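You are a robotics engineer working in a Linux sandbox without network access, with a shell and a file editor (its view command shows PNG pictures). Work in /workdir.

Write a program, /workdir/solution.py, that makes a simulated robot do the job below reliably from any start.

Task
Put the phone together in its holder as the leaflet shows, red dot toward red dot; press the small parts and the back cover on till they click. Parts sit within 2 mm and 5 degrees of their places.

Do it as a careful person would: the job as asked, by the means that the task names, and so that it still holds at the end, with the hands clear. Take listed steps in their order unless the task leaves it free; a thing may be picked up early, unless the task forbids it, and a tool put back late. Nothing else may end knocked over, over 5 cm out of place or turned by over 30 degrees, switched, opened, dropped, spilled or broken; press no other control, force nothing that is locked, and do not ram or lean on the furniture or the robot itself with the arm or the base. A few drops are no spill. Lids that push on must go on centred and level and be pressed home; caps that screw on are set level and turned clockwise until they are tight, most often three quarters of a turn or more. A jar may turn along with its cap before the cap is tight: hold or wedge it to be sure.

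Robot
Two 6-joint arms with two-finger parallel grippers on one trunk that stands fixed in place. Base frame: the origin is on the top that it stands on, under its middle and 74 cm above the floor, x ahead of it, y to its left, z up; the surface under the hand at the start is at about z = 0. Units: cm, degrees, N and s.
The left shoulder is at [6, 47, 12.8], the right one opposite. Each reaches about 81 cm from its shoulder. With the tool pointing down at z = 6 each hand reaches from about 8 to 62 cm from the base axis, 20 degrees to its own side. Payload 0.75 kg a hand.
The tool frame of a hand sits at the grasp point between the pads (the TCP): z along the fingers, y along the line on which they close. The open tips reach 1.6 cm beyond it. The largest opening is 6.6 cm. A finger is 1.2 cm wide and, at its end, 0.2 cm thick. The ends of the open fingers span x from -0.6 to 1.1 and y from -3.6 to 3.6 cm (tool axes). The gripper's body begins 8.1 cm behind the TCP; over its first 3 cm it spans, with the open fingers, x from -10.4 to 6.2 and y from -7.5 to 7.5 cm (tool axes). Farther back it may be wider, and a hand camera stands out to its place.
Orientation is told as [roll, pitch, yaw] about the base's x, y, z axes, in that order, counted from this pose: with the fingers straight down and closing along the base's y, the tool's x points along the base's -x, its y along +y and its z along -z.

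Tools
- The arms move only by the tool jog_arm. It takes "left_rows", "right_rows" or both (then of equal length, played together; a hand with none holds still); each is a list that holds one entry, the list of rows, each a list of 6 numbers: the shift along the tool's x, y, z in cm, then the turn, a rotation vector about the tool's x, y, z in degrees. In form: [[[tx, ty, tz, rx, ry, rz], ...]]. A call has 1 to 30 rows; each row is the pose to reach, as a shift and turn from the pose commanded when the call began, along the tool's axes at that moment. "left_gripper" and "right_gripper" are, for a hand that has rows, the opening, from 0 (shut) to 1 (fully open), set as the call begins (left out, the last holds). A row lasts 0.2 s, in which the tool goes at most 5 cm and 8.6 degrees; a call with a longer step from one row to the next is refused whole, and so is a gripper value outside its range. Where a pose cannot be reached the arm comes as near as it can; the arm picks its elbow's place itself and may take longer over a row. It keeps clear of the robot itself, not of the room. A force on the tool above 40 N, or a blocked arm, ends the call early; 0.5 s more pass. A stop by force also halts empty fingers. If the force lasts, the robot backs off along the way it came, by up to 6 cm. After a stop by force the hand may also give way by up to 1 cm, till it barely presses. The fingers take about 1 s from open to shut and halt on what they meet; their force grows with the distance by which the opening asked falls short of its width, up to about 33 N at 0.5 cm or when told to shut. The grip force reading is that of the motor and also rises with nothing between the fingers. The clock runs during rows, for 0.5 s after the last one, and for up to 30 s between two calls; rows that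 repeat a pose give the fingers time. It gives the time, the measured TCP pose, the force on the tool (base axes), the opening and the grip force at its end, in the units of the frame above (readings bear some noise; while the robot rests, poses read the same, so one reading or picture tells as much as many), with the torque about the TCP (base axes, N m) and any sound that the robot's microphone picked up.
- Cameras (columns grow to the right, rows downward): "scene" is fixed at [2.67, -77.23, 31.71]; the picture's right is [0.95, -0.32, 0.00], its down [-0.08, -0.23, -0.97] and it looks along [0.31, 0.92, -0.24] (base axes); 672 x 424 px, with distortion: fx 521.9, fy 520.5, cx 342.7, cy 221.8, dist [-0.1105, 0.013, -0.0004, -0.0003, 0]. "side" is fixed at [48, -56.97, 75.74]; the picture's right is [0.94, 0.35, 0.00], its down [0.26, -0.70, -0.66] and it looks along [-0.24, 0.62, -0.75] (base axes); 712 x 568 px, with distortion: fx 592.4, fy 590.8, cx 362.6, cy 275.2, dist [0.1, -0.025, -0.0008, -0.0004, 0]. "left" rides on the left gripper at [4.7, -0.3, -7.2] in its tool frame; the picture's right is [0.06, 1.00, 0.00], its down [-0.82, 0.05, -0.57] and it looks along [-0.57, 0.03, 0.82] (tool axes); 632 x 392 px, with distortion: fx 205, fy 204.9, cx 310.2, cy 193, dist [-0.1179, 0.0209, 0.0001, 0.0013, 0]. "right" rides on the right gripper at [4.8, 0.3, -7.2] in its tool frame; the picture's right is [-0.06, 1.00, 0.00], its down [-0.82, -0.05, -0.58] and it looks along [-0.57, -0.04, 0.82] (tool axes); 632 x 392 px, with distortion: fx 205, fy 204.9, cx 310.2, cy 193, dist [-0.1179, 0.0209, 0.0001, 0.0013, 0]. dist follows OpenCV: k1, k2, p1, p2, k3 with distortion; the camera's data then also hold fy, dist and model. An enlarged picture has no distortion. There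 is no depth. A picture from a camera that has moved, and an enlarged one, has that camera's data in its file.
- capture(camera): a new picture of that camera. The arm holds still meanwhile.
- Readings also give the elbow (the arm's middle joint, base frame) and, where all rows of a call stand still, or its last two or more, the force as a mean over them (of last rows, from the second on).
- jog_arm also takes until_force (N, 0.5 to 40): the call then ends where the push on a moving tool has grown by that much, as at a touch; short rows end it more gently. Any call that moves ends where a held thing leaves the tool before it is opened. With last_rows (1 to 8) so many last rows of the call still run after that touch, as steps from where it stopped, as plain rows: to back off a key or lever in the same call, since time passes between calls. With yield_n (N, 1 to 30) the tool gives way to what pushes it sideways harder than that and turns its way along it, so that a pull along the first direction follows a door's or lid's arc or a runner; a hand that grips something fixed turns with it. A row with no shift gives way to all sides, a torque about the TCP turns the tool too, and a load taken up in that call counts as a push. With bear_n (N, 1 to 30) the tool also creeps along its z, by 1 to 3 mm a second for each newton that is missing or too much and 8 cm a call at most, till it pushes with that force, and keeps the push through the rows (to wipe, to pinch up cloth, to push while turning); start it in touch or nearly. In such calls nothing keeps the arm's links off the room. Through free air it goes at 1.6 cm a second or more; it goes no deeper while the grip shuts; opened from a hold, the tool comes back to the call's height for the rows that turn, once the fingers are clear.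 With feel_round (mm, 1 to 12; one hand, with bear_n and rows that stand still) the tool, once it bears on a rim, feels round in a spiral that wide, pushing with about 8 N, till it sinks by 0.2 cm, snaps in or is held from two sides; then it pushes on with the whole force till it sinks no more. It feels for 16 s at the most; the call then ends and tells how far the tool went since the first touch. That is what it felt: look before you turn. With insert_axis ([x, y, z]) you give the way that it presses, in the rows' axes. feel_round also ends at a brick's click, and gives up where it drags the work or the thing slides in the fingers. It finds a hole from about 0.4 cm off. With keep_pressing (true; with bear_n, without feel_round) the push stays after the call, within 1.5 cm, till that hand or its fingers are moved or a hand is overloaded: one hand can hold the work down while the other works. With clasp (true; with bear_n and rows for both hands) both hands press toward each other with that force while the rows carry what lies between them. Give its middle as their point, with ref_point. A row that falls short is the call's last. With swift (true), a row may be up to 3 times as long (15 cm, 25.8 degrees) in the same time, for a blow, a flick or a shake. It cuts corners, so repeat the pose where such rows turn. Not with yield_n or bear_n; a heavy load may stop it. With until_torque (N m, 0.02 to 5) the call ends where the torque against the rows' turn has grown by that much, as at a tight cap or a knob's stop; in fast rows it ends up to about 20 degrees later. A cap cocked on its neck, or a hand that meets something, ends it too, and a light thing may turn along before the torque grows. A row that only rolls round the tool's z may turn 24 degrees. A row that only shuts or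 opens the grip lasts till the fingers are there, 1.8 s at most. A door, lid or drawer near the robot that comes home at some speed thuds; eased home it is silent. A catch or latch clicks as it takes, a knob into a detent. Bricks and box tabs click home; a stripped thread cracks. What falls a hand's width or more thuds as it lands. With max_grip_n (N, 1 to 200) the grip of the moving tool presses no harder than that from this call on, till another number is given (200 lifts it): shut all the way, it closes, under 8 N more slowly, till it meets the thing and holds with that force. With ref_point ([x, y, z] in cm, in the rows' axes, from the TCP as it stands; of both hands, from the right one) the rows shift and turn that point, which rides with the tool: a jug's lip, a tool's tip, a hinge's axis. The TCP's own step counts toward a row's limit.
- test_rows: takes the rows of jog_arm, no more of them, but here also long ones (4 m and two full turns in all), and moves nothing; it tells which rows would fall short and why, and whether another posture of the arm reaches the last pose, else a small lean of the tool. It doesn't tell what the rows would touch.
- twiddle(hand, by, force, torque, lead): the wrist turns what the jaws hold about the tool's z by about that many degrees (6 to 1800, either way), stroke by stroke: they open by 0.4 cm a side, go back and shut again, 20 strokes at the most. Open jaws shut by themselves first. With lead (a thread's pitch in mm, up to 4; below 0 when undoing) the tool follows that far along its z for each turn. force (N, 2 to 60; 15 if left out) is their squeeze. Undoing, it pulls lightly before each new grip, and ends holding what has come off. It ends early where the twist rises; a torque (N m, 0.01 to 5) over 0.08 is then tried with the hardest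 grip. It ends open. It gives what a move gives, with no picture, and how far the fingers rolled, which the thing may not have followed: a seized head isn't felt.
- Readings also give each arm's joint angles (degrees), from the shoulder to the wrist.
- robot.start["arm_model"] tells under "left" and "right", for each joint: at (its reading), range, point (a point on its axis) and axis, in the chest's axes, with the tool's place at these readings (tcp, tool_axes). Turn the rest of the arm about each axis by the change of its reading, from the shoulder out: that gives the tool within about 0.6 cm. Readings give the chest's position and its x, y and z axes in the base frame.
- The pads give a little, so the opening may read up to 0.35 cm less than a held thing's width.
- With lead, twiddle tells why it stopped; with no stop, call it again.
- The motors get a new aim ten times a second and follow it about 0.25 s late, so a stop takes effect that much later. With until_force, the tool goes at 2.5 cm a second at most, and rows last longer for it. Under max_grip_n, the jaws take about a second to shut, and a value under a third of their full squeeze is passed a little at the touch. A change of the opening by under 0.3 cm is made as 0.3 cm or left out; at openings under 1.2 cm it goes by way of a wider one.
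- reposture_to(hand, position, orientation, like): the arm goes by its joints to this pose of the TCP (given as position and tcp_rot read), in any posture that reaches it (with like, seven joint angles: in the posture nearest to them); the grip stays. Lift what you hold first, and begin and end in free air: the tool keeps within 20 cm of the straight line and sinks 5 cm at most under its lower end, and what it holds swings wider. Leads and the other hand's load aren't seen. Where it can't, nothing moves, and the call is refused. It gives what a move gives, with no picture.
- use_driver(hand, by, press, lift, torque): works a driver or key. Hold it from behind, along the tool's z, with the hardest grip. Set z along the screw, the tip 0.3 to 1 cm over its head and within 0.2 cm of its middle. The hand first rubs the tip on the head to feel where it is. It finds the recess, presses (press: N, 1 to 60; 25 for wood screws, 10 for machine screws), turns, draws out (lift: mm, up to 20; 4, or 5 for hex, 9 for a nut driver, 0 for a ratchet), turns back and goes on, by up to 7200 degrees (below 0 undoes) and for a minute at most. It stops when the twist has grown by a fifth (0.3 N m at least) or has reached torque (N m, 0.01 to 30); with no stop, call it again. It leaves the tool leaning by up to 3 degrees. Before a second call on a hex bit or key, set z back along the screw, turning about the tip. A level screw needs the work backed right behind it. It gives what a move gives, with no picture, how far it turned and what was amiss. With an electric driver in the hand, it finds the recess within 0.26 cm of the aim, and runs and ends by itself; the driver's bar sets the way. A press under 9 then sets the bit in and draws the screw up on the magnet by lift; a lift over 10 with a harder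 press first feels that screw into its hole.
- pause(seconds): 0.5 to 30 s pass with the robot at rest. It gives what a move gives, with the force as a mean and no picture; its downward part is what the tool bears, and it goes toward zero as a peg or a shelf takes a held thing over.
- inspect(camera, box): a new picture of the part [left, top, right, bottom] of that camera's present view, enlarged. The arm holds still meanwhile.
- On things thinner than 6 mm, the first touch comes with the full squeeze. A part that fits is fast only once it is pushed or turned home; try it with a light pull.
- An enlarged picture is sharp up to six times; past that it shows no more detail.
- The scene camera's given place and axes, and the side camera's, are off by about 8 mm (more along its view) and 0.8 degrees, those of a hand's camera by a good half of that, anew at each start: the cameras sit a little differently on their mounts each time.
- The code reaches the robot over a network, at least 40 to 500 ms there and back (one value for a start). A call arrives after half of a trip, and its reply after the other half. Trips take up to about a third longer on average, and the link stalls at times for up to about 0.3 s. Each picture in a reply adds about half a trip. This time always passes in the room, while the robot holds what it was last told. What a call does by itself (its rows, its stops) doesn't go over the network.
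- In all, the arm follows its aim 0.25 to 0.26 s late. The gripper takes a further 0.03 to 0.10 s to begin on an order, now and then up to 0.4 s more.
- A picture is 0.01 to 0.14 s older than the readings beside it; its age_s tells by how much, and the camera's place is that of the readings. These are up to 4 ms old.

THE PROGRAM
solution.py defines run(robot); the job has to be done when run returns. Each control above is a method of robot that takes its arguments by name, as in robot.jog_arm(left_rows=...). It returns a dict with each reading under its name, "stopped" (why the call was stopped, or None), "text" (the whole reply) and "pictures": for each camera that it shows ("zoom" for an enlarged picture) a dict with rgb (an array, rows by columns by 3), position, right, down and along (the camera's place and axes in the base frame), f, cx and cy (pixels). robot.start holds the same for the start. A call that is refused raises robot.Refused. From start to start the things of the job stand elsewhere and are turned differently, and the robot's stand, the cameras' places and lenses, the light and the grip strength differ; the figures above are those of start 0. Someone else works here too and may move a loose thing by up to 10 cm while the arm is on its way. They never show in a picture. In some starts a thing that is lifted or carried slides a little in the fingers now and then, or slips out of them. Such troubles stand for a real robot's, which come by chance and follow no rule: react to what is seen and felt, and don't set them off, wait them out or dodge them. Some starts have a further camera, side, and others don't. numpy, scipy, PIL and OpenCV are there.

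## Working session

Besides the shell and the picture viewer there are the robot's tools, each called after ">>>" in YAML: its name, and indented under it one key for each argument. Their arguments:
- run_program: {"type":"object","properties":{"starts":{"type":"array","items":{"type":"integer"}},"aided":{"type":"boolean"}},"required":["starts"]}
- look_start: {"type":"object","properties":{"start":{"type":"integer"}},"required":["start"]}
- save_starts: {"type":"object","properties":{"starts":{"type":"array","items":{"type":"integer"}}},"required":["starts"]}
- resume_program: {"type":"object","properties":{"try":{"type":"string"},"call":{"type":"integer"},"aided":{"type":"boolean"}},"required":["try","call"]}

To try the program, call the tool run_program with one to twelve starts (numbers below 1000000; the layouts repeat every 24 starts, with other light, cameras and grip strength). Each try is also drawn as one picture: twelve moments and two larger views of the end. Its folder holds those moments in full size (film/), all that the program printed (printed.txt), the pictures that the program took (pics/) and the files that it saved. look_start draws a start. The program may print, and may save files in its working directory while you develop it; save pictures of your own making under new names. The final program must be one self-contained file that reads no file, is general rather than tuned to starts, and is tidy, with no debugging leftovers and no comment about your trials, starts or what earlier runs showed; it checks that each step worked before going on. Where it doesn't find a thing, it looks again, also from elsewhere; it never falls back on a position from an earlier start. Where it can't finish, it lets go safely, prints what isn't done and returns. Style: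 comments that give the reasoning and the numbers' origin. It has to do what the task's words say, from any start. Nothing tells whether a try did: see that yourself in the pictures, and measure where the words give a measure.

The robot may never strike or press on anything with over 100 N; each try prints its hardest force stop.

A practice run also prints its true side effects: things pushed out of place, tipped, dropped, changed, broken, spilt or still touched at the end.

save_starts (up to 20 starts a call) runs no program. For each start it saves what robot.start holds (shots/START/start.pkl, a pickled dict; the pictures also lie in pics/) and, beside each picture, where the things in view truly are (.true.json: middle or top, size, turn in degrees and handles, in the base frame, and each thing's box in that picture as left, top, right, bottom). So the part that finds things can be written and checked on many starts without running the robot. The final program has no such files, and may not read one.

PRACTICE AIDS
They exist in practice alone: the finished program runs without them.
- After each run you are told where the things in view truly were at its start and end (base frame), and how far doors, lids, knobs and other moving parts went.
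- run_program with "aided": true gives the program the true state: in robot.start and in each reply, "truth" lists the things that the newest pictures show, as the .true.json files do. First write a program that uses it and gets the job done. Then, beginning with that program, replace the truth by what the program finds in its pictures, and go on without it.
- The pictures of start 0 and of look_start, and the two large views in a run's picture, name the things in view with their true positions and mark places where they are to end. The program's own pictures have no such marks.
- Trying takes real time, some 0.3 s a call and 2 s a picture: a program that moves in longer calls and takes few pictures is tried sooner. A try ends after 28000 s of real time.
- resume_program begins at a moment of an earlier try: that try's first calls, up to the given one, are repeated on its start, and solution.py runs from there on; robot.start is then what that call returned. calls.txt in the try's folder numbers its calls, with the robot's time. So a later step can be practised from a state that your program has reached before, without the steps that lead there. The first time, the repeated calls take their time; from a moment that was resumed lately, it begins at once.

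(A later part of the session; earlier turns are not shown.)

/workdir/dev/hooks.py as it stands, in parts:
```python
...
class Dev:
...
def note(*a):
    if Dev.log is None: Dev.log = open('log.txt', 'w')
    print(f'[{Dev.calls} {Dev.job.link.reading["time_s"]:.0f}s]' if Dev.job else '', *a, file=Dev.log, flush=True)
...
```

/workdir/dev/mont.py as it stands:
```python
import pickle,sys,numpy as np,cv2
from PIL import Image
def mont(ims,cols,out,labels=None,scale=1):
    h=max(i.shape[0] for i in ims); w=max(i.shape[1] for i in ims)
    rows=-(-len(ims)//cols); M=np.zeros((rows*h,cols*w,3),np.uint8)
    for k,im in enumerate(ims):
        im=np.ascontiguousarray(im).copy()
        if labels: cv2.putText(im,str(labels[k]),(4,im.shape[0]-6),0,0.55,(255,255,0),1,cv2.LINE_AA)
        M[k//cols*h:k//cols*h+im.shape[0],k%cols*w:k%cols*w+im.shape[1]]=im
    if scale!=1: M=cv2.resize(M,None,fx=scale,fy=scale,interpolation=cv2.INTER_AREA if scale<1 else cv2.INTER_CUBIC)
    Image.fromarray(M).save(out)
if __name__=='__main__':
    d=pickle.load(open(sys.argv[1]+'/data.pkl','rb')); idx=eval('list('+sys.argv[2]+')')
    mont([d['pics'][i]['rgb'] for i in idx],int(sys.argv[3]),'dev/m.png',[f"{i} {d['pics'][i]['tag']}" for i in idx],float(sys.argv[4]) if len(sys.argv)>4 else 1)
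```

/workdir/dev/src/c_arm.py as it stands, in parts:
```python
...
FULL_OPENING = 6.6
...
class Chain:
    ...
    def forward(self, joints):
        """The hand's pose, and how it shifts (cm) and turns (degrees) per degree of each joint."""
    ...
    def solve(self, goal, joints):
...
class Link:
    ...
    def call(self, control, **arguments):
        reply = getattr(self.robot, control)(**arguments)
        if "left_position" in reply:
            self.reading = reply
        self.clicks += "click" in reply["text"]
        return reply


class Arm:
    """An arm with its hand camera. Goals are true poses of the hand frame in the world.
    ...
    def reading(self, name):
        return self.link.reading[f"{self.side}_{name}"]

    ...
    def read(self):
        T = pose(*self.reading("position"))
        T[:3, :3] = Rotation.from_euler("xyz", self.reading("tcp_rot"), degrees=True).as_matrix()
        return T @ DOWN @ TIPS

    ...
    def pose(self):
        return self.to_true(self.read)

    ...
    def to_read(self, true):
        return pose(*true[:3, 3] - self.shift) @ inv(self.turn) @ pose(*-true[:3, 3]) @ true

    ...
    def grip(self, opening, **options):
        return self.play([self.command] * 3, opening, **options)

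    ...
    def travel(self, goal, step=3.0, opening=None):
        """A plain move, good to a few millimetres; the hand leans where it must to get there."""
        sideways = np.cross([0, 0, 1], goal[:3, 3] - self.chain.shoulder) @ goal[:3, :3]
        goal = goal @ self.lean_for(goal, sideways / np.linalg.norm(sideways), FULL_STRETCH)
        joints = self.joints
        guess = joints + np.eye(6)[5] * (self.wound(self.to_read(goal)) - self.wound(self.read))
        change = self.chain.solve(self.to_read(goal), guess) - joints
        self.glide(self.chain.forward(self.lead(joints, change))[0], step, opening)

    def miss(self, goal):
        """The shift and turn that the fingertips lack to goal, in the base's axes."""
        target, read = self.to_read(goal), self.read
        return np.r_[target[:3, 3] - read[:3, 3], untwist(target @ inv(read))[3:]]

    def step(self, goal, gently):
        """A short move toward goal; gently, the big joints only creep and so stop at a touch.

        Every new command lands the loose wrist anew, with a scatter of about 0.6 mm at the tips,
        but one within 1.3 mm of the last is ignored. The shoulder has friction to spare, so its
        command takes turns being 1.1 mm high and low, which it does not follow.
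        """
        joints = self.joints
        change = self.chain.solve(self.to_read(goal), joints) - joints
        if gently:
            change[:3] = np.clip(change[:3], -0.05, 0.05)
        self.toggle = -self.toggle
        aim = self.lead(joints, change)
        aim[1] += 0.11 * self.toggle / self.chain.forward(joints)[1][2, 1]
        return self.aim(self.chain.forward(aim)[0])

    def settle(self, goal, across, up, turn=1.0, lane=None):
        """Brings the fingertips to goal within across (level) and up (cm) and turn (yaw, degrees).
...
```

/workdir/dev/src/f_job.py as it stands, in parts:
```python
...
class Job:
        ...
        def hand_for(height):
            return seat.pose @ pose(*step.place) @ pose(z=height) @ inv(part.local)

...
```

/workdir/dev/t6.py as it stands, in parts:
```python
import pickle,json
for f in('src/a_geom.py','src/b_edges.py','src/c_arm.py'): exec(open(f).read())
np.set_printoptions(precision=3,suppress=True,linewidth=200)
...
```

```bash
cd /workdir/dev; cat src/f_job.py; cat hooks.py mk3.py r1.py
```

```text
# ---------------------------------------------------------------- the job

TRANSIT = 7.0  # height of the fingertips on the way: well over the holder with all on it
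LEVEL_DOUBT = [0.3, 0.3, 0.001, 0.01, 0.01, 3]


class Job:
    def __init__(self, robot):
        self.link = Link(robot)
        self.arms = {side: Arm(self.link, side) for side in BOARDS}
        self.things = {"holder": Thing("holder", HOLDER)}
        for side, size in BOARDS.items():
            self.things[side] = Thing(side, board(*size))
        for step in STEPS:
            self.things[step.name] = Thing(step.name, SHAPES[step.name], self.things[step.board],
                                           pose(*step.slot, PEDESTAL))

    def on(self, site):
        return [thing for thing in self.things.values() if thing.site is site]

    def bodies(self, site):
        return [thing.body for thing in self.on(site)]

    # ---- looking

    def survey(self, arm, site):
        """Finds a board or the holder from high above."""
        holder = site.name == "holder"
        size, height, side = ((15.3, 7.7), PAD, 0) if holder else (BOARDS[site.name], 0.4, arm.sign)
        for x, y in ((24, 3), (16, 0), (32, 6)) if holder else ((24, 24), (15, 24), (32, 30), (22, 38)):
            arm.travel(pose(x, y * arm.sign, 26 if holder else 30))
            view, old = arm.picture(), site.local
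            rough = likeliest_place(view, *size, height, side)[1]
            found = []
            for flip in range(0, 360, 90 if abs(size[0] - size[1]) < 2 else 180):
                site.local = rough @ pose(yaw=flip)
                for bodies, reaches in (([site], (12, 8, 5, 3)), (self.on(site), (4, 3, 2))):
                    move, share = fit([view], [thing.body for thing in bodies], view.pose,
                                      [1, 1, 1, 4, 4, 4], reaches)
                    site.local = move @ site.local
                # The holder's ends differ by the red dot alone.
                dot = view.colours(view.project(apply(site.local, [[[8.7, 0, 0.87]]])))[0, 0] @ RED
                found.append((dot if holder else share, share, site.local))
            _, share, seen = max(found, key=lambda candidate: candidate[0])
            site.local = old
            if share > 0.55:
                if old is None or not holder:
                    # What tilts the site in the picture is the hand's own error.
                    hand = pose(*arm.pose[:3, 3])
                    upright = twist([0, 0, 0, *np.degrees(np.cross(seen[:3, 2], [0, 0, 1]))])
                    level = hand @ upright @ inv(hand) @ seen
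                    site.local = pose(*level[:2, 3], 0, yaw_of(level))
                arm.correct([view], seen @ inv(site.local), site)
                return
        raise Trouble(f"the {site.name} {'was' if holder else 'board was'} not found")

    def locate(self, arm, site):
        """Measures the hand's pose from the whole picture, after a long move."""
        view, found = arm.picture().without(self.bodies(arm)), []
        for x, y in ((0, 0), (1, 0), (-1, 0), (0, 1), (0, -1)):
            bodies = [(shape, pose(x, y) @ T) for shape, T in self.bodies(site)]
            move, share = fit([view], bodies, arm.pose, [1, 1, 0.5, 1.5, 1.5, 1.5], (14, 10, 7, 5, 3, 2))
            found.append((share, move @ pose(x, y)))
            if share > 0.8:
                break
        share, move = max(found, key=lambda candidate: candidate[0])
        if share < 0.5:
            return False
        arm.correct([view], move, site)
        return True

    def look(self, arm, site, close=None, doubt=0.3):
        """Measures the hand's pose finely from the things near it; close is looked at enlarged."""
        views = [arm.picture(rectangle(arm.pose @ pose(-2), 5, 8))]
        if close is not None and np.ptp(close, axis=0).max() < 11:
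            views.append(arm.picture(close))
        for part in self.on(arm):
            self.measure(arm, views, part, [0.1, 0.05, 0.03, 0.5, 1, 0.5], (8, 5, 3, 2))
        views = [view.without(self.bodies(arm)) for view in views]
        for some, reaches in ((views[:1], np.array([40, 27, 17, 10]) * doubt), (views, (5, 3, 2, 2))):
            move, share = fit(some, self.bodies(site), arm.pose, doubt * np.array([1, 1, 1, 2, 2, 2]),
                              np.maximum(reaches, 2))
            if share < 0.35:
                raise Trouble(f"the {arm.side} hand lost sight of the {site.name}")
            arm.correct(some, move, site)
            for view in views[len(some):]:
                view.pose = inv(move) @ view.pose
        return views

    def measure(self, arm, views, thing, doubt=LEVEL_DOUBT, reaches=(20, 12, 7, 4, 2, 2)):
        """Refines a thing's pose from views whose own poses are known; returns how well it fits."""
        others = [other.body for other in self.on(thing.site) if other is not thing]
        move, share = fit(views, [thing.body], thing.pose, doubt, reaches, others)
        if share > 0.5:
            thing.put(thing.base, move @ thing.pose)
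        return share

    # ---- moving

    def rise(self, arm):
        if arm.pose[2, 3] < TRANSIT - 1:
            arm.travel(pose(z=TRANSIT - arm.pose[2, 3]) @ arm.pose, 1.5)

    def park(self, arm):
        self.rise(arm)
        arm.travel(pose(28, 42 * arm.sign, 22), 4)

    def approach(self, arm, site, goal, opening=None):
        """Brings the hand over goal at the height for transit."""
        for other in self.arms.values():
            if other is not arm and other.pose[1, 3] * other.sign < 38:
                self.park(other)
        self.rise(arm)
        over = pose(z=TRANSIT - goal[2, 3]) @ goal
        arm.recall(site, over)
        arm.travel(over, opening=opening)
        arm.aim(arm.command)

    def grip_for(self, arm, step):
        """The hand's pose in the part's frame, leaning as far as its seat calls for."""
        seat = self.things[step.seat].pose @ pose(*step.place)
        x, y, z, yaw = step.grip
        arm.recall(self.things["holder"], seat)
        grip = min((pose(x, y, z, yaw + flip) for flip in (0, 180)), key=lambda G: abs(arm.wound(seat @ G)))
        lean = arm.lean_for(pose(z=1) @ seat @ grip, [0, 1, 0], EASY_STRETCH)
        # The finger's lowest corner is what must not touch, so that is what keeps the height.
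        low = -np.sign(lean[2, 0]) * 0.5
        return (grip @ pose(0.3 * low * min(1, tilt_of(lean) / 10))
                @ pose(low * (1 - lean[0, 0]), 0, abs(low * lean[2, 0])) @ lean)

    def rehearse(self, arm, step):
        """Measures the arm's error at the place of a part that will hide the holder."""
        holder = self.things["holder"]
        goal = pose(z=0.8) @ self.things[step.seat].pose @ pose(*step.place) @ self.grip_for(arm, step)
        self.approach(arm, holder, goal, FULL_OPENING)
        if not self.locate(arm, holder):
            raise Trouble("holder lost")
        arm.travel(goal, 1.0)
        self.look(arm, holder)

    def pick(self, arm, step):
        part = self.things[step.name]
        site, grip = part.site, self.grip_for(arm, step)
        opening = min(FULL_OPENING, step.width + 1.2)
        self.approach(arm, site, part.pose @ grip, opening)
        if not self.locate(arm, site):
            raise Trouble("board lost")
        arm.travel(pose(z=1.8) @ part.pose @ grip, 1.5)
        share = self.measure(arm, self.look(arm, site, part.corners(0.5)), part)
        if share < 0.5:
            raise Trouble("part lost")
        top = part.shape.far[:, 2].max() - step.grip[2]
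        tight = opening - step.width < 0.5
        arm.settle(pose(z=top + 0.5) @ part.pose @ grip, 0.1, 0.15)
        self.look(arm, site, part.corners(0.5), 0.15)
        if tight:
            arm.settle(pose(z=top + 0.2) @ part.pose @ grip, 0.04, 0.06, lane=0.1)
            self.look(arm, site, part.corners(0.5), 0.1)
            arm.settle(part.pose @ grip, 0.1, 0.04, lane=0.06)
        else:
            arm.settle(pose(z=0.15) @ part.pose @ grip, 0.1, 0.1)
        self.look(arm, site, part.corners(0.5), 0.1)
        arm.settle(part.pose @ grip, 0.07, 0.035, lane=0.1)
        arm.grip(0, max_grip_n=15)
        views = self.look(arm, site, part.corners(0.5), 0.1)
        self.measure(arm, views, part, [0.2, 0.2, 0.02, 0.5, 0.5, 2])
        part.put(arm, part.pose)
        arm.travel(pose(z=2.5) @ arm.pose, 0.7)
        return self.measure(arm, [arm.picture(part.corners(0.5))], part, [0.1, 0.05, 0.05, 1, 2, 1])

    def place(self, arm, step):
        part, seat, holder = self.things[step.name], self.things[step.seat], self.things["holder"]

        def hand_for(height):
            return seat.pose @ pose(*step.place) @ pose(z=height) @ inv(part.local)

        half = np.abs(part.shape.far[:, :2]).max()
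        large = half > 5
        self.approach(arm, holder, hand_for(0))
        tips = apply(inv(part.local), [[x, y, 0] for x in (-0.5, 0.5) for y in (-step.width / 2, step.width / 2)])
        release = max(0.03, step.ledge - tips[:, 2].min())
        if large:
            arm.recall(holder, hand_for(release))
        else:
            if not self.locate(arm, holder):
                raise Trouble("holder lost")
            arm.travel(hand_for(release + 1.7), 1.5)
            self.look(arm, holder, part.corners(1.0))
        turn = np.degrees(0.025 / half)
        arm.travel(hand_for(release + 1.0), 1.0)
        arm.settle(hand_for(release + 0.6), 0.1, 0.15)
        self.look(arm, holder, part.corners(1.0), 0.12)
        arm.settle(hand_for(release + 0.25), 0.05, 0.06, turn, lane=0.1)
        self.look(arm, holder, part.corners(1.0), 0.08)
        arm.settle(hand_for(release), 0.03, 0.04, turn, lane=0.035)
        self.look(arm, holder, part.corners(1.0), 0.08)
        if step.presses:
            note('   in hand push', arm.push(np.arange(4, 20, 3)))
            self.look(arm, holder, part.corners(1.0), 0.08)
        else:
            arm.settle(hand_for(release), 0.03, 0.05, turn, lane=0.035)
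        arm.grip(min(FULL_OPENING, step.width + 0.45))
        part.base, part.local = seat, pose(*step.place)
        self.look(arm, holder, part.corners(1.0), 0.08)
        start = arm.pose
        if step.width > 6:
            arm.settle(pose(z=part.shape.far[:, 2].max() - step.grip[2] + 0.15) @ start, 0.1, 0.08, lane=0.07)
        arm.travel(pose(z=2.0) @ start, 0.7)
        arm.grip(FULL_OPENING)
        return self.measure(arm, self.look(arm, holder, part.corners(0.7)), part, [0.1, 0.1, 0.05, 2, 2, 2])

    def press(self, arm, step, spot):
        part, holder = self.things[step.name], self.things["holder"]
        goal = part.pose @ pose(*spot) @ self.grip_for(arm, step) @ pose(*-np.array(step.grip[:3]))
        if np.linalg.norm(arm.pose[:2, 3] - goal[:2, 3]) > 2:
            self.approach(arm, holder, goal, FULL_OPENING)
            self.locate(arm, holder)
        arm.travel(pose(z=1.2) @ goal, 1.0)
        self.look(arm, holder)
        arm.grip(0, max_grip_n=15)
        arm.settle(pose(z=0.45) @ goal, 0.1, 0.12)
        arm.settle(pose(z=-0.1) @ goal, 0.05, 0.03, lane=0.1)
        clicked = arm.push(np.arange(4, 34, 3))
        arm.travel(pose(z=2.0) @ goal, 0.7)
        arm.grip(FULL_OPENING)
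        self.measure(arm, self.look(arm, holder, part.corners(0.7)), part, [0.1, 0.1, 0.05, 2, 2, 2])
        return clicked

    def prepare(self):
        for arm in self.arms.values():
            arm.aim(pose(28, 42 * arm.sign, 22))
            if not arm.calibrate():
                raise Trouble(f"the {arm.side} camera does not see its fingers")
        for side, arm in self.arms.items():
            self.survey(arm, self.things[side])
            self.survey(arm, self.things["holder"])
            self.park(arm)


# ======== development hooks
import pickle, base64, os, sys, traceback, zlib
np.set_printoptions(precision=2, suppress=True, linewidth=200)
class Dev:
    calls = 0; pics = 0; log = None; job = None; seen = []; raw = []
def note(*a):
    if Dev.log is None: Dev.log = open('log.txt', 'w')
    print(f'[{Dev.calls} {Dev.job.link.reading["time_s"]:.0f}s]' if Dev.job else '', *a, file=Dev.log, flush=True)
_call = Link.call
def call(self, control, **k):
    r = _call(self, control, **k); Dev.calls += 1
    extra = [l for l in r['text'].split('\n') if not l.startswith(('left', 'right', 'chest', 'time_s'))]
    if control != 'inspect' and (extra or r.get('stopped')): note('   REPLY', control, r.get('stopped'), extra, [k for k in r if not k.startswith(('left', 'right', 'chest', 'time_s', 'text', 'stopped'))])
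    return r
Link.call = call
def overlay(view, bodies, others, tag):
    im = np.clip(view.rgb, 0, 255).astype('u1').copy(); clean = im.copy()
    p, a, c = view.edges(bodies, others)
    if len(p):
        px, n = view.across(p, a); off, st = view.steps(px, n, c, 3)
        for q, o, s in zip(px, off, st):
            cv2.circle(im, (int(q[0] * 16), int(q[1] * 16)), 12, (0, 255, 0) if abs(o) < 1 and s > GRAIN else (255, 0, 255), -1, cv2.LINE_AA, 4)
    cv2.putText(im, f'{Dev.pics} c{Dev.calls} {tag}', (4, im.shape[0] - 6), 0, .5, (255, 255, 0), 1, cv2.LINE_AA)
    os.makedirs('ov', exist_ok=True); cv2.imwrite(f'ov/{Dev.pics:04d}.jpg', im[..., ::-1], [1, 88]); Dev.pics += 1
    return Dev.pics - 1
_fit = fit
def fit(views, bodies, pivot, doubt, reaches, others=()):
    move, share = _fit(views, bodies, pivot, doubt, reaches, others)
    Dev.last = (views, [(s, move @ T) for s, T in bodies], others, share, untwist(inv(pivot) @ move @ pivot)); return move, share
def wrapm(cls, name, after):
    f = getattr(cls, name)
    def g(self, *a, **k):
        c = Dev.calls; r = f(self, *a, **k); after(self, r, Dev.calls - c, *a, **k); return r
    setattr(cls, name, g)
def after_look(job, r, n, arm, site, *a, **k):
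    ids = [overlay(v, job.bodies(site), [], 'look') for v in r]
    note('  look', arm.side, site.name, ids, 'share %.2f' % Dev.last[3], 'n', sum(len(v.edges(job.bodies(site))[0]) for v in r), 'shift', arm.shift, 'turn', untwist(arm.turn)[3:], 'tips z %.2f' % arm.pose[2, 3])
def after_locate(job, r, n, arm, site, *a, **k):
    note('  locate', arm.side, site.name, r, overlay(Dev.last[0][0], job.bodies(site), [], 'locate') if site.local is not None else '', 'share %.2f' % Dev.last[3], 'shift', arm.shift, 'turn', untwist(arm.turn)[3:])
def after_measure(job, r, n, arm, views, thing, *a, **k):
    v, b, o, s, m = Dev.last
    note('  measure', thing.name, 'in', getattr(thing.base, 'name', 'hand'), overlay(v[-1], b, o, 'measure'), 'share %.2f' % s, 'move', m, 'local', untwist(inv(thing.local)) if thing.base is arm else untwist(thing.local))
def after_settle(arm, r, n, goal, *a, **k):
    note('  settle', r, n, 'calls', np.array(a), k, 'z %.2f' % goal[2, 3], 'miss', arm.pose[:3, 3] - goal[:3, 3], untwist(inv(goal) @ arm.pose)[3:].round(1), 'F', arm.reading('contact_force'))
def after_grip(arm, r, n, *a, **k): note('  grip', a, k, arm.reading('opening'), arm.reading('gripper_force'), 'F', arm.reading('contact_force'))
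wrapm(Job, 'look', after_look); wrapm(Job, 'locate', after_locate); wrapm(Job, 'survey', after_locate); wrapm(Job, 'measure', after_measure)
_play = Arm.play
def play(self, commands, *a, **k):
    q0 = self.joints; r = _play(self, commands, *a, **k); q = self.joints
    Dev.raw.append((Dev.calls, self.side, sys._getframe(1).f_code.co_name, q0, self.chain.solve(commands[0], q), self.chain.solve(commands[-1], q), q, len(commands), self.link.reading['time_s'], self.chain.forward(q), self.reading('contact_force')))
    if sys._getframe(1).f_code.co_name == 'push': note('     push', self.pose[:3, 3], self.reading('contact_force'))
    return r
Arm.play = play
wrapm(Arm, 'settle', after_settle); wrapm(Arm, 'grip', after_grip)
def checkpoint(job, tag):
    A = {s: {k: getattr(a, k) for k in ('mount', 'shift', 'turn', 'errors', 'command')} for s, a in job.arms.items()}
    T = {n: (None if t.base is None else t.base.name if isinstance(t.base, Thing) else '@' + t.base.side, t.local) for n, t in job.things.items()}
    st = Dev.start
    start = {k: v for k, v in st.items() if k not in ('pictures', 'truth')}; start['pictures'] = {s: {k: (v if k != 'rgb' else np.zeros(v.shape[:2] + (0,))) for k, v in st['pictures'][s].items()} for s in job.arms}
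    pickle.dump(Dev.raw, open('raw.pkl', 'wb'))
    pickle.dump(dict(A=A, T=T, start=start, calls=Dev.calls), open(f'cp_{Dev.calls}.pkl', 'wb')); note('== checkpoint', Dev.calls, tag)
def begin(robot):
    if RESUME is None:
        Dev.start = robot.start; Dev.job = Job(robot); return Dev.job
    c = pickle.loads(zlib.decompress(base64.b64decode(RESUME)))
    class R:
        start = start0 = c['start']; Refused = robot.Refused
        def __getattr__(s, k): return getattr(robot, k)
    Dev.start = c['start']; job = Dev.job = Job(R()); Dev.calls = c['calls']
    job.link.reading = robot.start if 'left_position' in robot.start else None
    if job.link.reading is None: job.link.call('pause', seconds=0.5)
    for s, a in job.arms.items(): a.__dict__.update(c['A'][s])
    for n, (b, l) in c['T'].items(): job.things[n].base = None if b is None else job.arms[b[1:]] if b[0] == '@' else job.things[b]; job.things[n].local = l
    return job
import sys,glob,base64,zlib
# usage: mk3.py main.py [checkpoint]
s=''.join(open(f).read() for f in sorted(glob.glob('/workdir/dev/src/*.py')))
if len(sys.argv)>1:
    s+=open('/workdir/dev/hooks.py').read()
    s+='RESUME = %r\n'%(base64.b64encode(zlib.compress(open(sys.argv[2],'rb').read())).decode() if len(sys.argv)>2 else None)
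    s+=open('/workdir/dev/'+sys.argv[1]).read()
compile(s,'s','exec'); open('/workdir/solution.py','w').write(s)
def run(robot):
    job=begin(robot)
    if RESUME is None: job.prepare()
    todo=[s for s in STEPS[:LAST] if getattr(job.things[s.name].site,'name','')!='holder']
    try:
      for step in todo:
        a=job.arms[step.board]
        if job.things[step.name].base is not a:
            checkpoint(job,'pick '+step.name)
            if step.width>6: job.rehearse(a,step)
            note('picked',job.pick(a,step))
        checkpoint(job,'place '+step.name); note('placed',job.place(a,step))
        for spot in step.presses: checkpoint(job,'press '+step.name); note('pressed',job.press(a,step,spot))
    finally: checkpoint(job,'end')
LAST=4
```

```bash
cd /workdir; ls runs/050_start0 | head -50; ls runs/050_start0/film; cat dev/ov.py; cat dev/lib.py | head -60; grep -E "settle|checkpoint|REPLY|picked|placed|pressed|push" runs/050_start0/log.txt | sed -e 's/ F \[.*//' -e 's/calls.*z /z /' | tail -50
```

```text
calls.txt
cp_149.pkl
cp_197.pkl
cp_20.pkl
cp_266.pkl
cp_294.pkl
cp_349.pkl
cp_390.pkl
cp_454.pkl
cp_506.pkl
cp_86.pkl
film
film.png
log.txt
ov
pics
printed.txt
raw.pkl
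solution.py
00_0s.png
01_38s.png
02_65s.png
03_102s.png
04_129s.png
05_182s.png
06_226s.png
07_312s.png
08_388s.png
09_540s.png
10_631s.png
11_713s.png
import sys,glob,cv2,numpy as np
from mont import mont
run=glob.glob(f'/workdir/runs/{sys.argv[1]}*')[0]
ims=[cv2.imread(f'{run}/ov/{i:04d}.jpg')[...,::-1] for i in eval('list(['+sys.argv[2]+'])')]
mont(ims,int(sys.argv[3]) if len(sys.argv)>3 else 2,'/workdir/dev/m.png',None,float(sys.argv[4]) if len(sys.argv)>4 else 1)
import glob,pickle,json,os
exec(''.join(open(f).read() for f in sorted(glob.glob('/workdir/dev/src/*.py'))))
np.set_printoptions(legacy="1.25",precision=3,suppress=True,linewidth=200)
from PIL import Image
def R(n): return glob.glob(f'/workdir/runs/{n:03d}*' if isinstance(n,int) else '/workdir/runs/%03d*'%int(n) if '_' not in n else '/workdir/runs/%03d_start%s'%(int(n.split('_')[0]),n.split('_')[1]))[0]
def cp(n,c): return pickle.load(open(f'{R(n)}/cp_{c}.pkl','rb'))
def pic(f):
    j=json.load(open(f[:-4]+'.json')); j['rgb']=np.array(Image.open(f)); return j
def zooms(n): return sorted(glob.glob(R(n)+'/pics/*zoom.png'),key=lambda f:int(os.path.basename(f).split('_')[0]))
[226 280s]   settle True 16 z 3.13 miss [-0.   -0.   -0.05] [ 0.  -0.   0.1]
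[241 293s]   settle False 13 z 2.89 miss [-0.06  0.09  0.4 ] [-0.  -0.1  0.1]
[259 322s]   settle True 16 z 2.89 miss [ 0.01 -0.01  0.05] [-0.  0. -0.]
[266 328s] placed 0.75
[266 328s] == checkpoint 266 pick charging board
[278 346s]   settle True 4 z 2.36 miss [-0.01 -0.06  0.02] [ 0.   0.1 -0. ]
[281 348s]   settle True 1 z 1.64 miss [0.04 0.08 0.04] [-0.2 -0.2  0.3]
[289 360s]   settle True 6 z 1.49 miss [-0.06 -0.03  0.02] [-0.  -0.   0.1]
[294 365s] picked 0.5578635014836796
[294 365s] == checkpoint 294 place charging board
[304 377s]   settle True 2 z 3.72 miss [ 0.08 -0.01  0.08] [-0.1 -0.2 -0. ]
[329 432s]   settle False 23 z 3.38 miss [ 0.03 -0.08  0.09] [ 0.  -0.   0.1]
[340 441s]   settle True 9 z 3.15 miss [ 0.   -0.03  0.02] [-0.1  0.1  0.1]
[342 441s]   settle True 0 z 3.16 miss [-0.01 -0.01  0.02] [-0.2 -0.1  0.1]
[349 448s] placed 0.7481751824817519
[349 448s] == checkpoint 349 pick large camera
[358 462s]   settle True 1 z 2.31 miss [ 0.08 -0.01  0.06] [ 0.2 -0.   0.2]
[363 466s]   settle True 3 z 1.69 miss [0.03 0.02 0.04] [-0.  -0.1 -0. ]
[385 508s]   settle True 20 z 1.54 miss [-0.05 -0.01  0.03] [-0.  -0.  -0.1]
[390 513s] picked 0.9848484848484849
[390 513s] == checkpoint 390 place large camera
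[400 525s]   settle True 2 z 3.13 miss [-0.02 -0.06  0.07] [-0.3  0.1 -0. ]
[413 560s]   settle True 11 z 2.78 miss [-0.01  0.01  0.04] [ 0.   0.1 -0. ]
[436 594s]   settle False 21 z 2.54 miss [ 0.04 -0.1   0.09] [-0.2 -0.1 -0.1]
[439 596s]      push [30.6   5.12  2.66] [-0.3, 1.1, 5.4]
[440 597s]      push [30.6   5.15  2.57] [0.1, 1.6, 7.1]
[441 598s]      push [30.57  5.15  2.49] [-1.8, 2.2, 11.7]
[442 600s]      push [30.58  5.14  2.49] [-0.3, -0.4, 13.5]
[443 601s]      push [30.58  5.16  2.48] [1.2, -1.5, 19.5]
[444 602s]      push [30.58  5.14  2.47] [1.4, -1.2, 21.4]
[445 603s]      push [30.58  5.18  2.52] [-0.8, 1.4, 0.3]
[445 603s]    in hand push False
[454 610s] placed 0.9715909090909091
[454 610s] == checkpoint 454 press large camera
[459 619s]   settle True 2 z 3.35 miss [-0.07 -0.01 -0.06] [-0.   0.1  0.2]
[491 696s]   settle False 32 z 2.80 miss [ 0.08 -0.15  0.06] [-0.3 -0.2  0. ]
[492 697s]      push [30.72  4.98  2.85] [-1.1, 1.1, 5.8]
[493 698s]      push [30.74  5.03  2.82] [-0.4, -0.9, 9.1]
[494 699s]      push [30.75  5.03  2.81] [0.2, -0.4, 11.2]
[495 700s]    REPLY jog_arm None ['heard: snap'] ['heard', 'pictures']
[495 700s]      push [30.73  4.99  2.75] [1.5, -1.1, 15.6]
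[496 702s]      push [30.73  4.99  2.74] [1.8, -2.4, 18.1]
[497 703s]      push [30.72  4.99  2.73] [1.6, -0.1, 21.3]
[498 704s]      push [30.72  4.99  2.73] [-0.6, -0.5, 23.0]
[499 705s]      push [30.71  4.99  2.72] [-0.4, -0.5, 24.4]
[500 706s]      push [30.71  5.    2.72] [0.2, -0.5, 28.4]
[501 707s]      push [30.71  5.    2.71] [-0.9, 1.1, 30.3]
[502 708s]      push [30.75  4.99  2.9 ] [-2.3, 4.0, 0.2]
[506 712s] pressed False
[506 712s] == checkpoint 506 end
```

View /workdir/start0/pics/000_side.png

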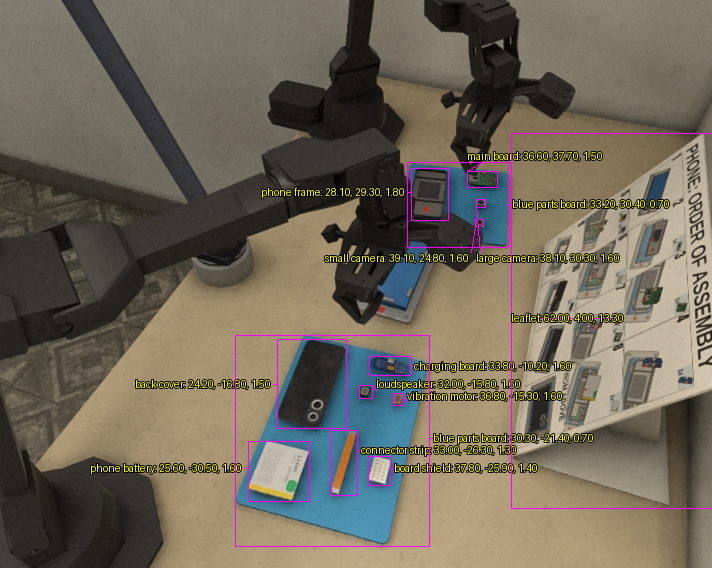

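```bash
cd /workdir/dev; cp -r src src_v5; python3 - <<'E'
import re
s=open('src/c_arm.py').read()
s=s.replace('''self.clicks += "click" in reply["text"]''','''self.clicks += any(sound in str(reply.get("heard")) for sound in ("snap", "click"))''')
old=s[s.index('        joints = self.joints\n        change = self.chain.solve(self.to_read(goal), joints) - joints\n        if gently:'):s.index('        self.toggle = -self.toggle')]
new='''        joints = self.joints
        change = self.chain.solve(self.to_read(goal), joints) - joints
        if gently:
            # The wrist makes up for the miss in x, y and yaw, the shoulder for the height.
            slopes, miss = self.chain.forward(joints)[1][[0, 1, 2, 5]], self.miss(goal)[[0, 1, 2, 5]]
            shoulder, *wrist = np.linalg.solve(slopes[:, [1, 3, 4, 5]], miss)
            change = np.r_[np.clip([change[0], shoulder, change[2] / 10], -1, 1) , np.linalg.solve(slopes[[0, 1, 3], 3:], miss[[0, 1, 3]])]
            change[:3] = np.clip(change[:3], [-0.03, -0.07, -0.03], [0.03, 0.07, 0.03])
'''
s=s.replace(old,new)
open('src/c_arm.py','w').write(s)
s=open('src/f_job.py').read()
old=s[s.index("        if step.presses:\n            note("):s.index("        arm.grip(min(FULL_OPENING, step.width + 0.45))")]
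s=s.replace(old,'''        arm.settle(hand_for(release), 0.03, 0.04, turn, lane=0.035)
''')
s=s.replace('''        arm.settle(pose(z=-0.1) @ goal, 0.05, 0.03, lane=0.1)
''','''        arm.settle(pose(z=0.1) @ goal, 0.07, 0.08, lane=0.1)
''')
open('src/f_job.py','w').write(s)
h=open('hooks.py').read()
h=h.replace("Arm.play = play\n","""Arm.play = play
_miss = Arm.miss
def miss(self, goal):
    m = _miss(self, goal)
    if sys._getframe(1).f_code.co_name == 'settle': Dev.seen.append('%s(%d %d %d)' % (Dev.lastc[0], *(-m[:3] * 100)))
    return m
Arm.miss = miss
""")
h=h.replace("Dev.calls += 1\n","Dev.calls += 1; Dev.lastc = control\n").replace("calls = 0;","lastc = '-'; calls = 0;")
h=h.replace("""'F', arm.reading('contact_force'))
def after_grip""","""'F', arm.reading('contact_force')); note('        trace', ' '.join(Dev.seen)); Dev.seen.clear()
def after_grip""")
open('hooks.py','w').write(h)
E
sed -i 's/^LAST=.*/LAST=8/' r1.py; python3 mk3.py r1.py ../runs/050_start0/cp_506.pkl
cat > lg.sh <<'E'
#!/bin/bash
# lg.sh run pattern
grep -E "${2:-settle|checkpoint|REPLY|picked|placed|pressed|push}" /workdir/runs/$1*/log.txt -h | sed -e 's/ F \[.*//' -e 's/calls.*z /z /' -e "s/\['heard', 'pictures'\]//"
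E
chmod +x lg.sh
```

```text
(no output)
```

>>> resume_program:
  try: "050_start0"
  call: 506

```text
start 0: the program ran to its end; ended at 1511 s after 545 calls; force stops 0; side effects: none; picture: runs/051_start0/film.png
truly, at the start (base frame, cm): phone frame middle [28.1, 29.3, 1.8], turned -79.0 degrees; main board middle [36.6, 37.7, 1.5], turned -79.0 degrees; charging board middle [33.8, -10.2, 1.6], turned -84.0 degrees; phone battery middle [25.6, -30.5, 1.6], turned -84.0 degrees; large camera middle [38.1, 30.3, 1.6], turned -79.0 degrees; small camera middle [39.1, 24.8, 1.6], turned -79.0 degrees; loudspeaker middle [32.0, -15.8, 1.6], turned -84.0 degrees; vibration motor middle [36.8, -15.3, 1.6], turned -84.0 degrees; board shield middle [37.8, -25.9, 1.4], turned -84.0 degrees; connector strip middle [33.0, -26.3, 1.3], turned -84.0 degrees; back cover middle [24.2, -16.8, 1.5], turned -84.0 degrees; blue parts board middle [30.3, -21.4, 0.7], turned -84.0 degrees; blue parts board middle [33.2, 30.4, 0.7], turned -79.0 degrees; leaflet middle [62.0, 4.0, 13.3], turned -87.0 degrees
truly, at the end (base frame, cm): phone frame middle [28.9, 8.5, 2.4], turned -90.0 degrees; main board middle [28.9, 3.9, 2.4], turned -90.0 degrees; charging board middle [28.8, 14.1, 2.4], turned -90.0 degrees; phone battery middle [25.5, -30.5, 1.6], turned -85.0 degrees; large camera middle [30.7, 4.9, 2.6], turned -92.0 degrees; small camera middle [30.7, 3.0, 2.6], turned -90.0 degrees; loudspeaker middle [27.4, 14.0, 2.7], turned -95.0 degrees; vibration motor middle [30.4, 14.0, 2.6], turned -95.0 degrees; board shield middle [27.3, 4.2, 2.5], turned -91.0 degrees; connector strip middle [33.0, -26.3, 1.3], turned -84.0 degrees; back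 cover middle [24.2, -16.8, 1.5], turned -85.0 degrees; blue parts board middle [33.2, 30.4, 0.7], turned -79.0 degrees; leaflet middle [62.0, 4.0, 13.3], turned -87.0 degrees; blue parts board middle [30.3, -21.4, 0.7], turned -85.0 degrees
```

```bash
cd /workdir/dev; ./lg.sh 051 "settle|checkpoint|REPLY|picked|placed|pressed|push" | cut -c1-150
```

```text
[506 713s] == checkpoint 506 pick small camera
[517 726s]   settle True 4 z 2.31 miss [-0.04  0.04 -0.01] [0.  0.1 0.1]
[523 730s]   settle True 4 z 1.69 miss [ 0.04  0.03 -0.03] [0.1 0.  0. ]
[536 755s]   settle True 11 z 1.54 miss [ 0.03 -0.    0.03] [ 0.   0.1 -0. ]
[541 760s] picked 0.9464285714285714
[541 760s] == checkpoint 541 place small camera
[551 771s]   settle True 2 z 3.13 miss [ 0.03  0.01 -0.07] [ 0.2  0.  -0. ]
[590 826s]   settle True 37 z 2.78 miss [0.02 0.03 0.04] [0.1 0.  0. ]
[617 861s]   settle False 25 z 2.53 miss [ 0.08 -0.08  0.13] [ 0.3 -0.3  0.1]
[632 874s]   settle False 13 z 2.53 miss [0.1  0.   0.13] [ 0.8 -0.2  0.1]
[639 880s] placed 0.98125
[639 880s] == checkpoint 639 press small camera
[643 888s]   settle True 1 z 3.46 miss [-0.01  0.09  0.08] [ 0.1 -0.1  0.1]
[662 945s]   settle True 19 z 3.11 miss [0.02 0.02 0.07] [ 0.1  0.2 -0. ]
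[663 946s]      push [30.7   3.29  2.99] [1.1, -1.7, 4.8]
[664 947s]      push [30.71  3.3   2.92] [1.1, -2.8, 11.4]
[665 948s]    REPLY jog_arm None ['heard: snap'] 
[665 948s]      push [30.72  3.31  2.87] [1.5, -3.3, 13.7]
[666 950s]      push [30.65  3.42  2.91] [-1.8, 2.2, -0.4]
[670 954s] pressed True
[670 954s] == checkpoint 670 pick shield
[681 969s]   settle True 3 z 1.99 miss [ 0.01  0.08 -0.03] [0.1 0.  0.1]
[686 973s]   settle True 3 z 1.51 miss [-0.03  0.02 -0.01] [-0.   0.1  0. ]
[695 990s]   settle True 7 z 1.36 miss [ 0.03 -0.    0.03] [-0.1 -0.2 -0.1]
[700 995s] picked 0.8461538461538461
[700 995s] == checkpoint 700 place shield
[709 1006s]   settle True 1 z 3.13 miss [-0.06  0.02  0.14] [ 0.3 -0.   0.2]
[732 1074s]   settle True 21 z 2.75 miss [ 0.03 -0.    0.06] [ 0.2 -0.1  0.1]
[768 1110s]   settle True 34 z 2.49 miss [-0.02  0.01 -0.02] [0.  0.1 0.1]
[770 1110s]   settle True 0 z 2.49 miss [ 0.01  0.   -0.03] [0.3 0.  0.3]
[777 1117s] placed 0.9090909090909091
[777 1117s] == checkpoint 777 press shield
[783 1127s]   settle True 3 z 3.28 miss [ 0.01 -0.06 -0.11] [-0.1 -0.  -0.1]
[792 1157s]   settle True 9 z 2.93 miss [-0.05 -0.04  0.07] [-0.2  0.2  0. ]
[793 1158s]      push [27.13  4.15  2.76] [1.4, 3.4, 4.4]
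[794 1160s]      push [27.13  4.18  2.71] [1.4, 3.8, 11.1]
[795 1161s]      push [27.13  4.14  2.7 ] [-1.1, -2.5, 9.8]
[796 1162s]    REPLY jog_arm None ['heard: snap'] 
[796 1162s]      push [27.15  4.18  2.63] [-0.6, -1.7, 11.5]
[797 1163s]      push [27.11  4.16  2.66] [1.5, 4.4, 0.0]
[801 1167s] pressed True
[801 1167s] == checkpoint 801 pick vibration motor
[810 1180s]   settle True 2 z 2.43 miss [ 0.08 -0.05  0.01] [-0.2  0.1 -0.1]
[813 1182s]   settle True 1 z 1.92 miss [ 0.08 -0.02  0.09] [-0.2  0.1  0.3]
[817 1189s]   settle True 2 z 1.77 miss [-0.01 -0.06  0.02] [-0.3  0.4  0. ]
[822 1194s] picked 1.0
[822 1194s] == checkpoint 822 place vibration motor
[831 1206s]   settle True 1 z 3.38 miss [ 0.04 -0.    0.14] [-0.4 -0.2  0.2]
[853 1245s]   settle True 20 z 3.03 miss [-0.02  0.    0.04] [-0.  -0.1 -0. ]
[877 1274s]   settle False 22 z 2.78 miss [-0.03 -0.01  0.11] [0.1 0.1 0. ]
[892 1290s]   settle False 13 z 2.77 miss [-0.03 -0.08  0.13] [ 0.4 -0.3  0.1]
[899 1296s] placed 0.921875
[899 1296s] == checkpoint 899 press vibration motor
[903 1304s]   settle True 1 z 3.54 miss [ 0.06 -0.05  0.11] [-0.3  0.3  0.2]
[912 1324s]   settle True 9 z 3.19 miss [-0.    0.04  0.02] [ 0.  -0.1  0.2]
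[913 1325s]      push [29.96 14.03  2.92] [-1.6, -3.3, 4.3]
[914 1326s]      push [29.97 14.06  2.93] [-2.8, -3.9, 8.9]
[915 1328s]      push [29.97 14.05  2.92] [-1.9, -3.2, 11.7]
[916 1329s]      push [29.97 14.06  2.92] [0.8, 0.4, 16.1]
[917 1330s]      push [29.98 14.06  2.91] [0.2, -0.1, 15.5]
[918 1331s]      push [29.97 14.05  2.9 ] [2.2, 4.2, 18.9]
[919 1332s]      push [29.96 14.05  2.9 ] [1.5, 3.2, 22.1]
[920 1333s]      push [29.97 14.02  2.89] [-2.7, -2.3, 22.6]
[921 1334s]      push [29.97 14.03  2.88] [3.1, 7.7, 29.4]
[922 1335s]      push [29.98 14.03  2.88] [2.3, 4.1, 34.0]
[923 1337s]      push [29.99 14.09  2.98] [2.0, 4.0, 2.1]
[927 1341s] pressed False
[927 1341s] == checkpoint 927 pick loudspeaker
[936 1352s]   settle True 2 z 2.43 miss [ 0.07 -0.    0.02] [-0.1 -0.   0.4]
[943 1358s]   settle True 5 z 1.90 miss [ 0.04 -0.05 -0.  ] [-0.1  0.2  0.3]
[951 1370s]   settle True 6 z 1.75 miss [-0.05 -0.04  0.02] [0.1 0.1 0.1]
[956 1374s] picked 1.0
[956 1374s] == checkpoint 956 place loudspeaker
[966 1387s]   settle True 2 z 3.36 miss [-0.02 -0.    0.04] [ 0.   0.  -0.2]
[980 1421s]   settle True 12 z 3.01 miss [-0.01 -0.03  0.06] [-0.2  0.1  0.1]
[1007 1452s]   settle True 25 z 2.76 miss [-0.01  0.01  0.03] [-0.1 -0.3  0.1]
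[1009 1452s]   settle True 0 z 2.75 miss [0.   0.02 0.04] [-0.4 -0.8  0. ]
[1016 1460s] placed 0.9895833333333334
[1016 1460s] == checkpoint 1016 press loudspeaker
[1028 1475s]   settle True 9 z 3.46 miss [-0.01 -0.1   0.01] [0.1 0.2 0. ]
[1036 1493s]   settle True 8 z 3.11 miss [ 0.06 -0.03 -0.02] [-0.2  0.   0. ]
[1037 1494s]      push [27.02 14.07  2.96] [0.1, -0.6, 5.1]
[1038 1496s]      push [27.03 14.1   2.93] [0.4, 1.2, 11.5]
[1039 1497s]      push [27.03 14.11  2.92] [1.0, 2.5, 13.7]
[1040 1498s]      push [27.03 14.1   2.91] [-1.3, -3.1, 14.7]
[1041 1499s]      push [27.03 14.11  2.91] [-1.0, -2.8, 16.1]
[1042 1500s]      push [27.03 14.1   2.9 ] [0.1, 0.5, 20.6]
[1043 1501s]      push [27.02 14.1   2.9 ] [0.5, 1.1, 22.4]
[1044 1502s]      push [27.02 14.11  2.89] [2.9, 6.9, 26.9]
[1045 1504s]      push [27.02 14.09  2.88] [1.0, 3.8, 29.7]
[1046 1505s]      push [27.02 14.08  2.88] [2.1, 4.8, 32.9]
[1047 1506s]      push [27.01 14.07  2.98] [1.0, 2.8, 1.4]
[1051 1510s] pressed False
[1051 1510s] == checkpoint 1051 end
```

```bash
cd /workdir/dev; awk '/checkpoint 801/,0' ../runs/051_start0/log.txt | grep -E "checkpoint|look|measure|locate|grip" | cut -c1-190 | sed -e 's/ F \[.*//' | head -64
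```

```text
[801 1167s] == checkpoint 801 pick vibration motor
[805 1175s]   locate right right True 68 share 0.98 shift [ 0.08 -0.2  -0.28] turn [-1.09 -0.97  1.13]
[808 1177s]   look right right [69, 70] share 0.97 n 393 shift [ 0.09 -0.21 -0.31] turn [-1.16 -0.84  1.18] tips z 3.78
[808 1177s]   measure vibration motor in right 71 share 0.96 move [-0.    0.    0.    0.    0.   -0.08] local [-5.4   7.    1.4   0.    0.   -0.08]
[812 1180s]   look right right [72, 73] share 0.96 n 325 shift [ 0.06 -0.19 -0.28] turn [-1.2  -0.84  1.36] tips z 2.47
[815 1182s]   look right right [74, 75] share 0.94 n 294 shift [ 0.06 -0.21 -0.33] turn [-1.48 -0.99  1.09] tips z 1.97
[818 1191s]   grip (0,) {'max_grip_n': 15} 0.91 13.0
[820 1191s]   look right right [76, 77] share 0.64 n 179 shift [ 0.06 -0.25 -0.3 ] turn [-1.38 -0.84  0.75] tips z 1.81
[820 1191s]   measure vibration motor in right 78 share 0.96 move [ 0.01 -0.08  0.01 -0.51 -0.11  0.6 ] local [-5.39  6.92  1.41 -0.51 -0.11  0.51]
[822 1194s]   measure vibration motor in hand 79 share 1.00 move [ 0.03 -0.    0.03 -0.27  0.05  0.12] local [  0.18   0.01   0.37  42.47  -1.63 174.07]
[822 1194s] == checkpoint 822 place vibration motor
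[826 1201s]   locate right holder True 80 share 0.74 shift [-0.59  0.27 -0.15] turn [-0.56 -1.44  3.32]
[829 1203s]   measure vibration motor in hand 81 share 0.90 move [ 0.02  0.    0.   -0.05 -0.05  0.04] local [  0.15   0.01   0.37  42.55  -1.71 174.02]
[829 1203s]   look right holder [82, 83] share 0.57 n 1011 shift [-0.58  0.21 -0.13] turn [-0.35 -1.84  3.38] tips z 4.30
[833 1206s]   measure vibration motor in hand 84 share 0.99 move [0.   0.   0.   0.03 0.07 0.02] local [  0.15   0.01   0.37  42.43  -1.67 174.03]
[833 1206s]   look right holder [85, 86] share 0.63 n 860 shift [-0.6   0.22 -0.14] turn [-0.26 -1.56  3.42] tips z 3.51
[855 1245s]   measure vibration motor in hand 87 share 1.00 move [ 0.    0.    0.   -0.16  0.1  -0.2 ] local [  0.15   0.01   0.37  42.33  -1.84 174.29]
[855 1245s]   look right holder [88, 89] share 0.70 n 756 shift [-0.59  0.24 -0.16] turn [-0.39 -1.52  3.37] tips z 3.06
[879 1274s]   measure vibration motor in hand 90 share 1.00 move [-0.01  0.    0.01 -0.03  1.09 -0.27] local [  0.15   0.     0.36  40.74  -1.79 174.96]
[879 1274s]   look right holder [91, 92] share 0.75 n 702 shift [-0.57  0.25 -0.18] turn [-0.49 -0.94  3.52] tips z 2.86
[893 1291s]   grip (1.46,) {} 1.48 0.0
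[895 1291s]   look right holder [93, 94] share 0.59 n 972 shift [-0.53  0.26 -0.19] turn [-0.54 -1.07  3.37] tips z 2.94
[897 1296s]   grip (6.6,) {} 6.61 0.1
[899 1296s]   look right holder [95, 96] share 0.57 n 1432 shift [-0.51  0.2  -0.15] turn [ 0.02 -0.58  3.42] tips z 5.03
[899 1296s]   measure vibration motor in charging board 97 share 0.92 move [ 0.07 -0.    0.2  -0.76  0.91 -0.12] local [ 0.14  1.6   0.26 -0.76  0.91 -0.12]
[899 1296s] == checkpoint 899 press vibration motor
[901 1298s]   look right holder [98] share 0.80 n 843 shift [-0.56  0.23 -0.17] turn [-0.34 -1.19  3.42] tips z 4.12
[902 1303s]   grip (0,) {'max_grip_n': 15} 0.0 14.7
[925 1341s]   grip (6.6,) {} 6.61 0.1
[927 1341s]   look right holder [99, 100] share 0.57 n 1412 shift [-0.56  0.22 -0.2 ] turn [-0.59 -1.24  3.39] tips z 5.06
[927 1341s]   measure vibration motor in charging board 101 share 0.90 move [-0.06  0.04  0.03  0.28 -0.78  0.55] local [ 0.09  1.64  0.29 -0.47  0.13  0.44]
[927 1341s] == checkpoint 927 pick loudspeaker
[931 1348s]   locate right right True 102 share 0.99 shift [ 0.13 -0.17 -0.23] turn [-1.12 -1.08  1.27]
[934 1350s]   look right right [103, 104] share 0.92 n 457 shift [ 0.14 -0.16 -0.27] turn [-1.13 -0.9   1.18] tips z 3.67
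[934 1350s]   measure loudspeaker in right 105 share 1.00 move [-0.    0.   -0.   -0.    0.   -0.16] local [-5.4   2.2   1.4  -0.    0.   -0.16]
[938 1352s]   look right right [106, 107] share 0.96 n 461 shift [ 0.14 -0.16 -0.25] turn [-1.   -0.88  1.12] tips z 2.47
[945 1358s]   look right right [108, 109] share 0.92 n 471 shift [ 0.12 -0.16 -0.23] turn [-0.81 -0.92  1.02] tips z 1.92
[952 1372s]   grip (0,) {'max_grip_n': 15} 1.44 12.5
[954 1372s]   look right right [110, 111] share 0.82 n 406 shift [ 0.13 -0.19 -0.27] turn [-1.52 -0.74  1.01] tips z 1.73
[954 1372s]   measure loudspeaker in right 112 share 0.86 move [-0.03 -0.01 -0.01 -1.02 -0.25  0.64] local [-5.43  2.19  1.39 -1.02 -0.25  0.48]
[956 1374s]   measure loudspeaker in hand 113 share 1.00 move [-0.   -0.    0.   -0.31  0.23  0.03] local [  0.23   0.     0.34  35.57  -1.81 176.02]
[956 1374s] == checkpoint 956 place loudspeaker
[960 1381s]   locate right holder True 114 share 0.79 shift [-0.49  0.14 -0.13] turn [-0.54 -1.18  3.22]
[963 1383s]   measure loudspeaker in hand 115 share 0.86 move [ 0.02  0.   -0.01 -0.1  -0.1   0.  ] local [  0.22   0.     0.35  35.74  -1.96 176.  ]
[963 1383s]   look right holder [116, 117] share 0.66 n 1169 shift [-0.48  0.14 -0.14] turn [-0.95 -1.22  3.12] tips z 4.74
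[968 1387s]   measure loudspeaker in hand 118 share 0.93 move [-0.   -0.   -0.    0.03 -0.03  0.04] local [  0.22   0.     0.35  35.77  -1.93 175.95]
[968 1387s]   look right holder [119, 120] share 0.65 n 823 shift [-0.51  0.14 -0.12] turn [-0.7  -1.12  3.08] tips z 3.41
[982 1421s]   measure loudspeaker in hand 121 share 0.93 move [-0.    0.    0.   -0.05  0.16 -0.13] local [  0.22   0.     0.35  35.54  -1.97 176.14]
[982 1421s]   look right holder [122, 123] share 0.63 n 773 shift [-0.53  0.13 -0.16] turn [-0.67 -1.47  3.29] tips z 3.02
[1009 1452s]   measure loudspeaker in hand 124 share 1.00 move [-0.    0.    0.    0.04  0.46 -0.1 ] local [  0.22   0.     0.35  34.86  -1.89 176.37]
[1009 1452s]   look right holder [125, 126] share 0.66 n 650 shift [-0.52  0.14 -0.16] turn [-0.6  -1.66  3.26] tips z 2.79
[1010 1454s]   grip (1.96,) {} 1.94 0.1
[1012 1454s]   look right holder [127, 128] share 0.55 n 926 shift [-0.53  0.14 -0.18] turn [-0.67 -1.62  3.21] tips z 2.76
[1014 1460s]   grip (6.6,) {} 6.57 0.1
[1016 1460s]   look right holder [129, 130] share 0.56 n 1548 shift [-0.48  0.15 -0.14] turn [-0.47 -1.48  3.14] tips z 4.46
[1016 1460s]   measure loudspeaker in charging board 131 share 0.99 move [-0.02  0.    0.12 -0.14  0.54 -0.08] local [ 0.05 -1.43  0.19 -0.14  0.54 -0.08]
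[1016 1460s] == checkpoint 1016 press loudspeaker
[1018 1462s]   look right holder [132] share 0.75 n 926 shift [-0.55  0.12 -0.16] turn [-0.47 -1.52  3.31] tips z 4.07
[1019 1466s]   grip (0,) {'max_grip_n': 15} 0.0 11.2
[1049 1510s]   grip (6.6,) {} 6.57 0.0
[1051 1510s]   look right holder [133, 134] share 0.51 n 1528 shift [-0.52  0.06 -0.1 ] turn [ 0.56 -1.51  3.03] tips z 5.19
[1051 1510s]   measure loudspeaker in charging board 135 share 0.99 move [ 0.11 -0.04  0.1  -0.03  1.19 -4.7 ] local [ 0.17 -1.47  0.28 -0.19  1.73 -4.78]
[1051 1510s] == checkpoint 1051 end
```

```bash
cd /workdir/dev; python3 ov.py 051 "89,92,94,96,100,134" 2 1.2
```

```text
(no output)
```

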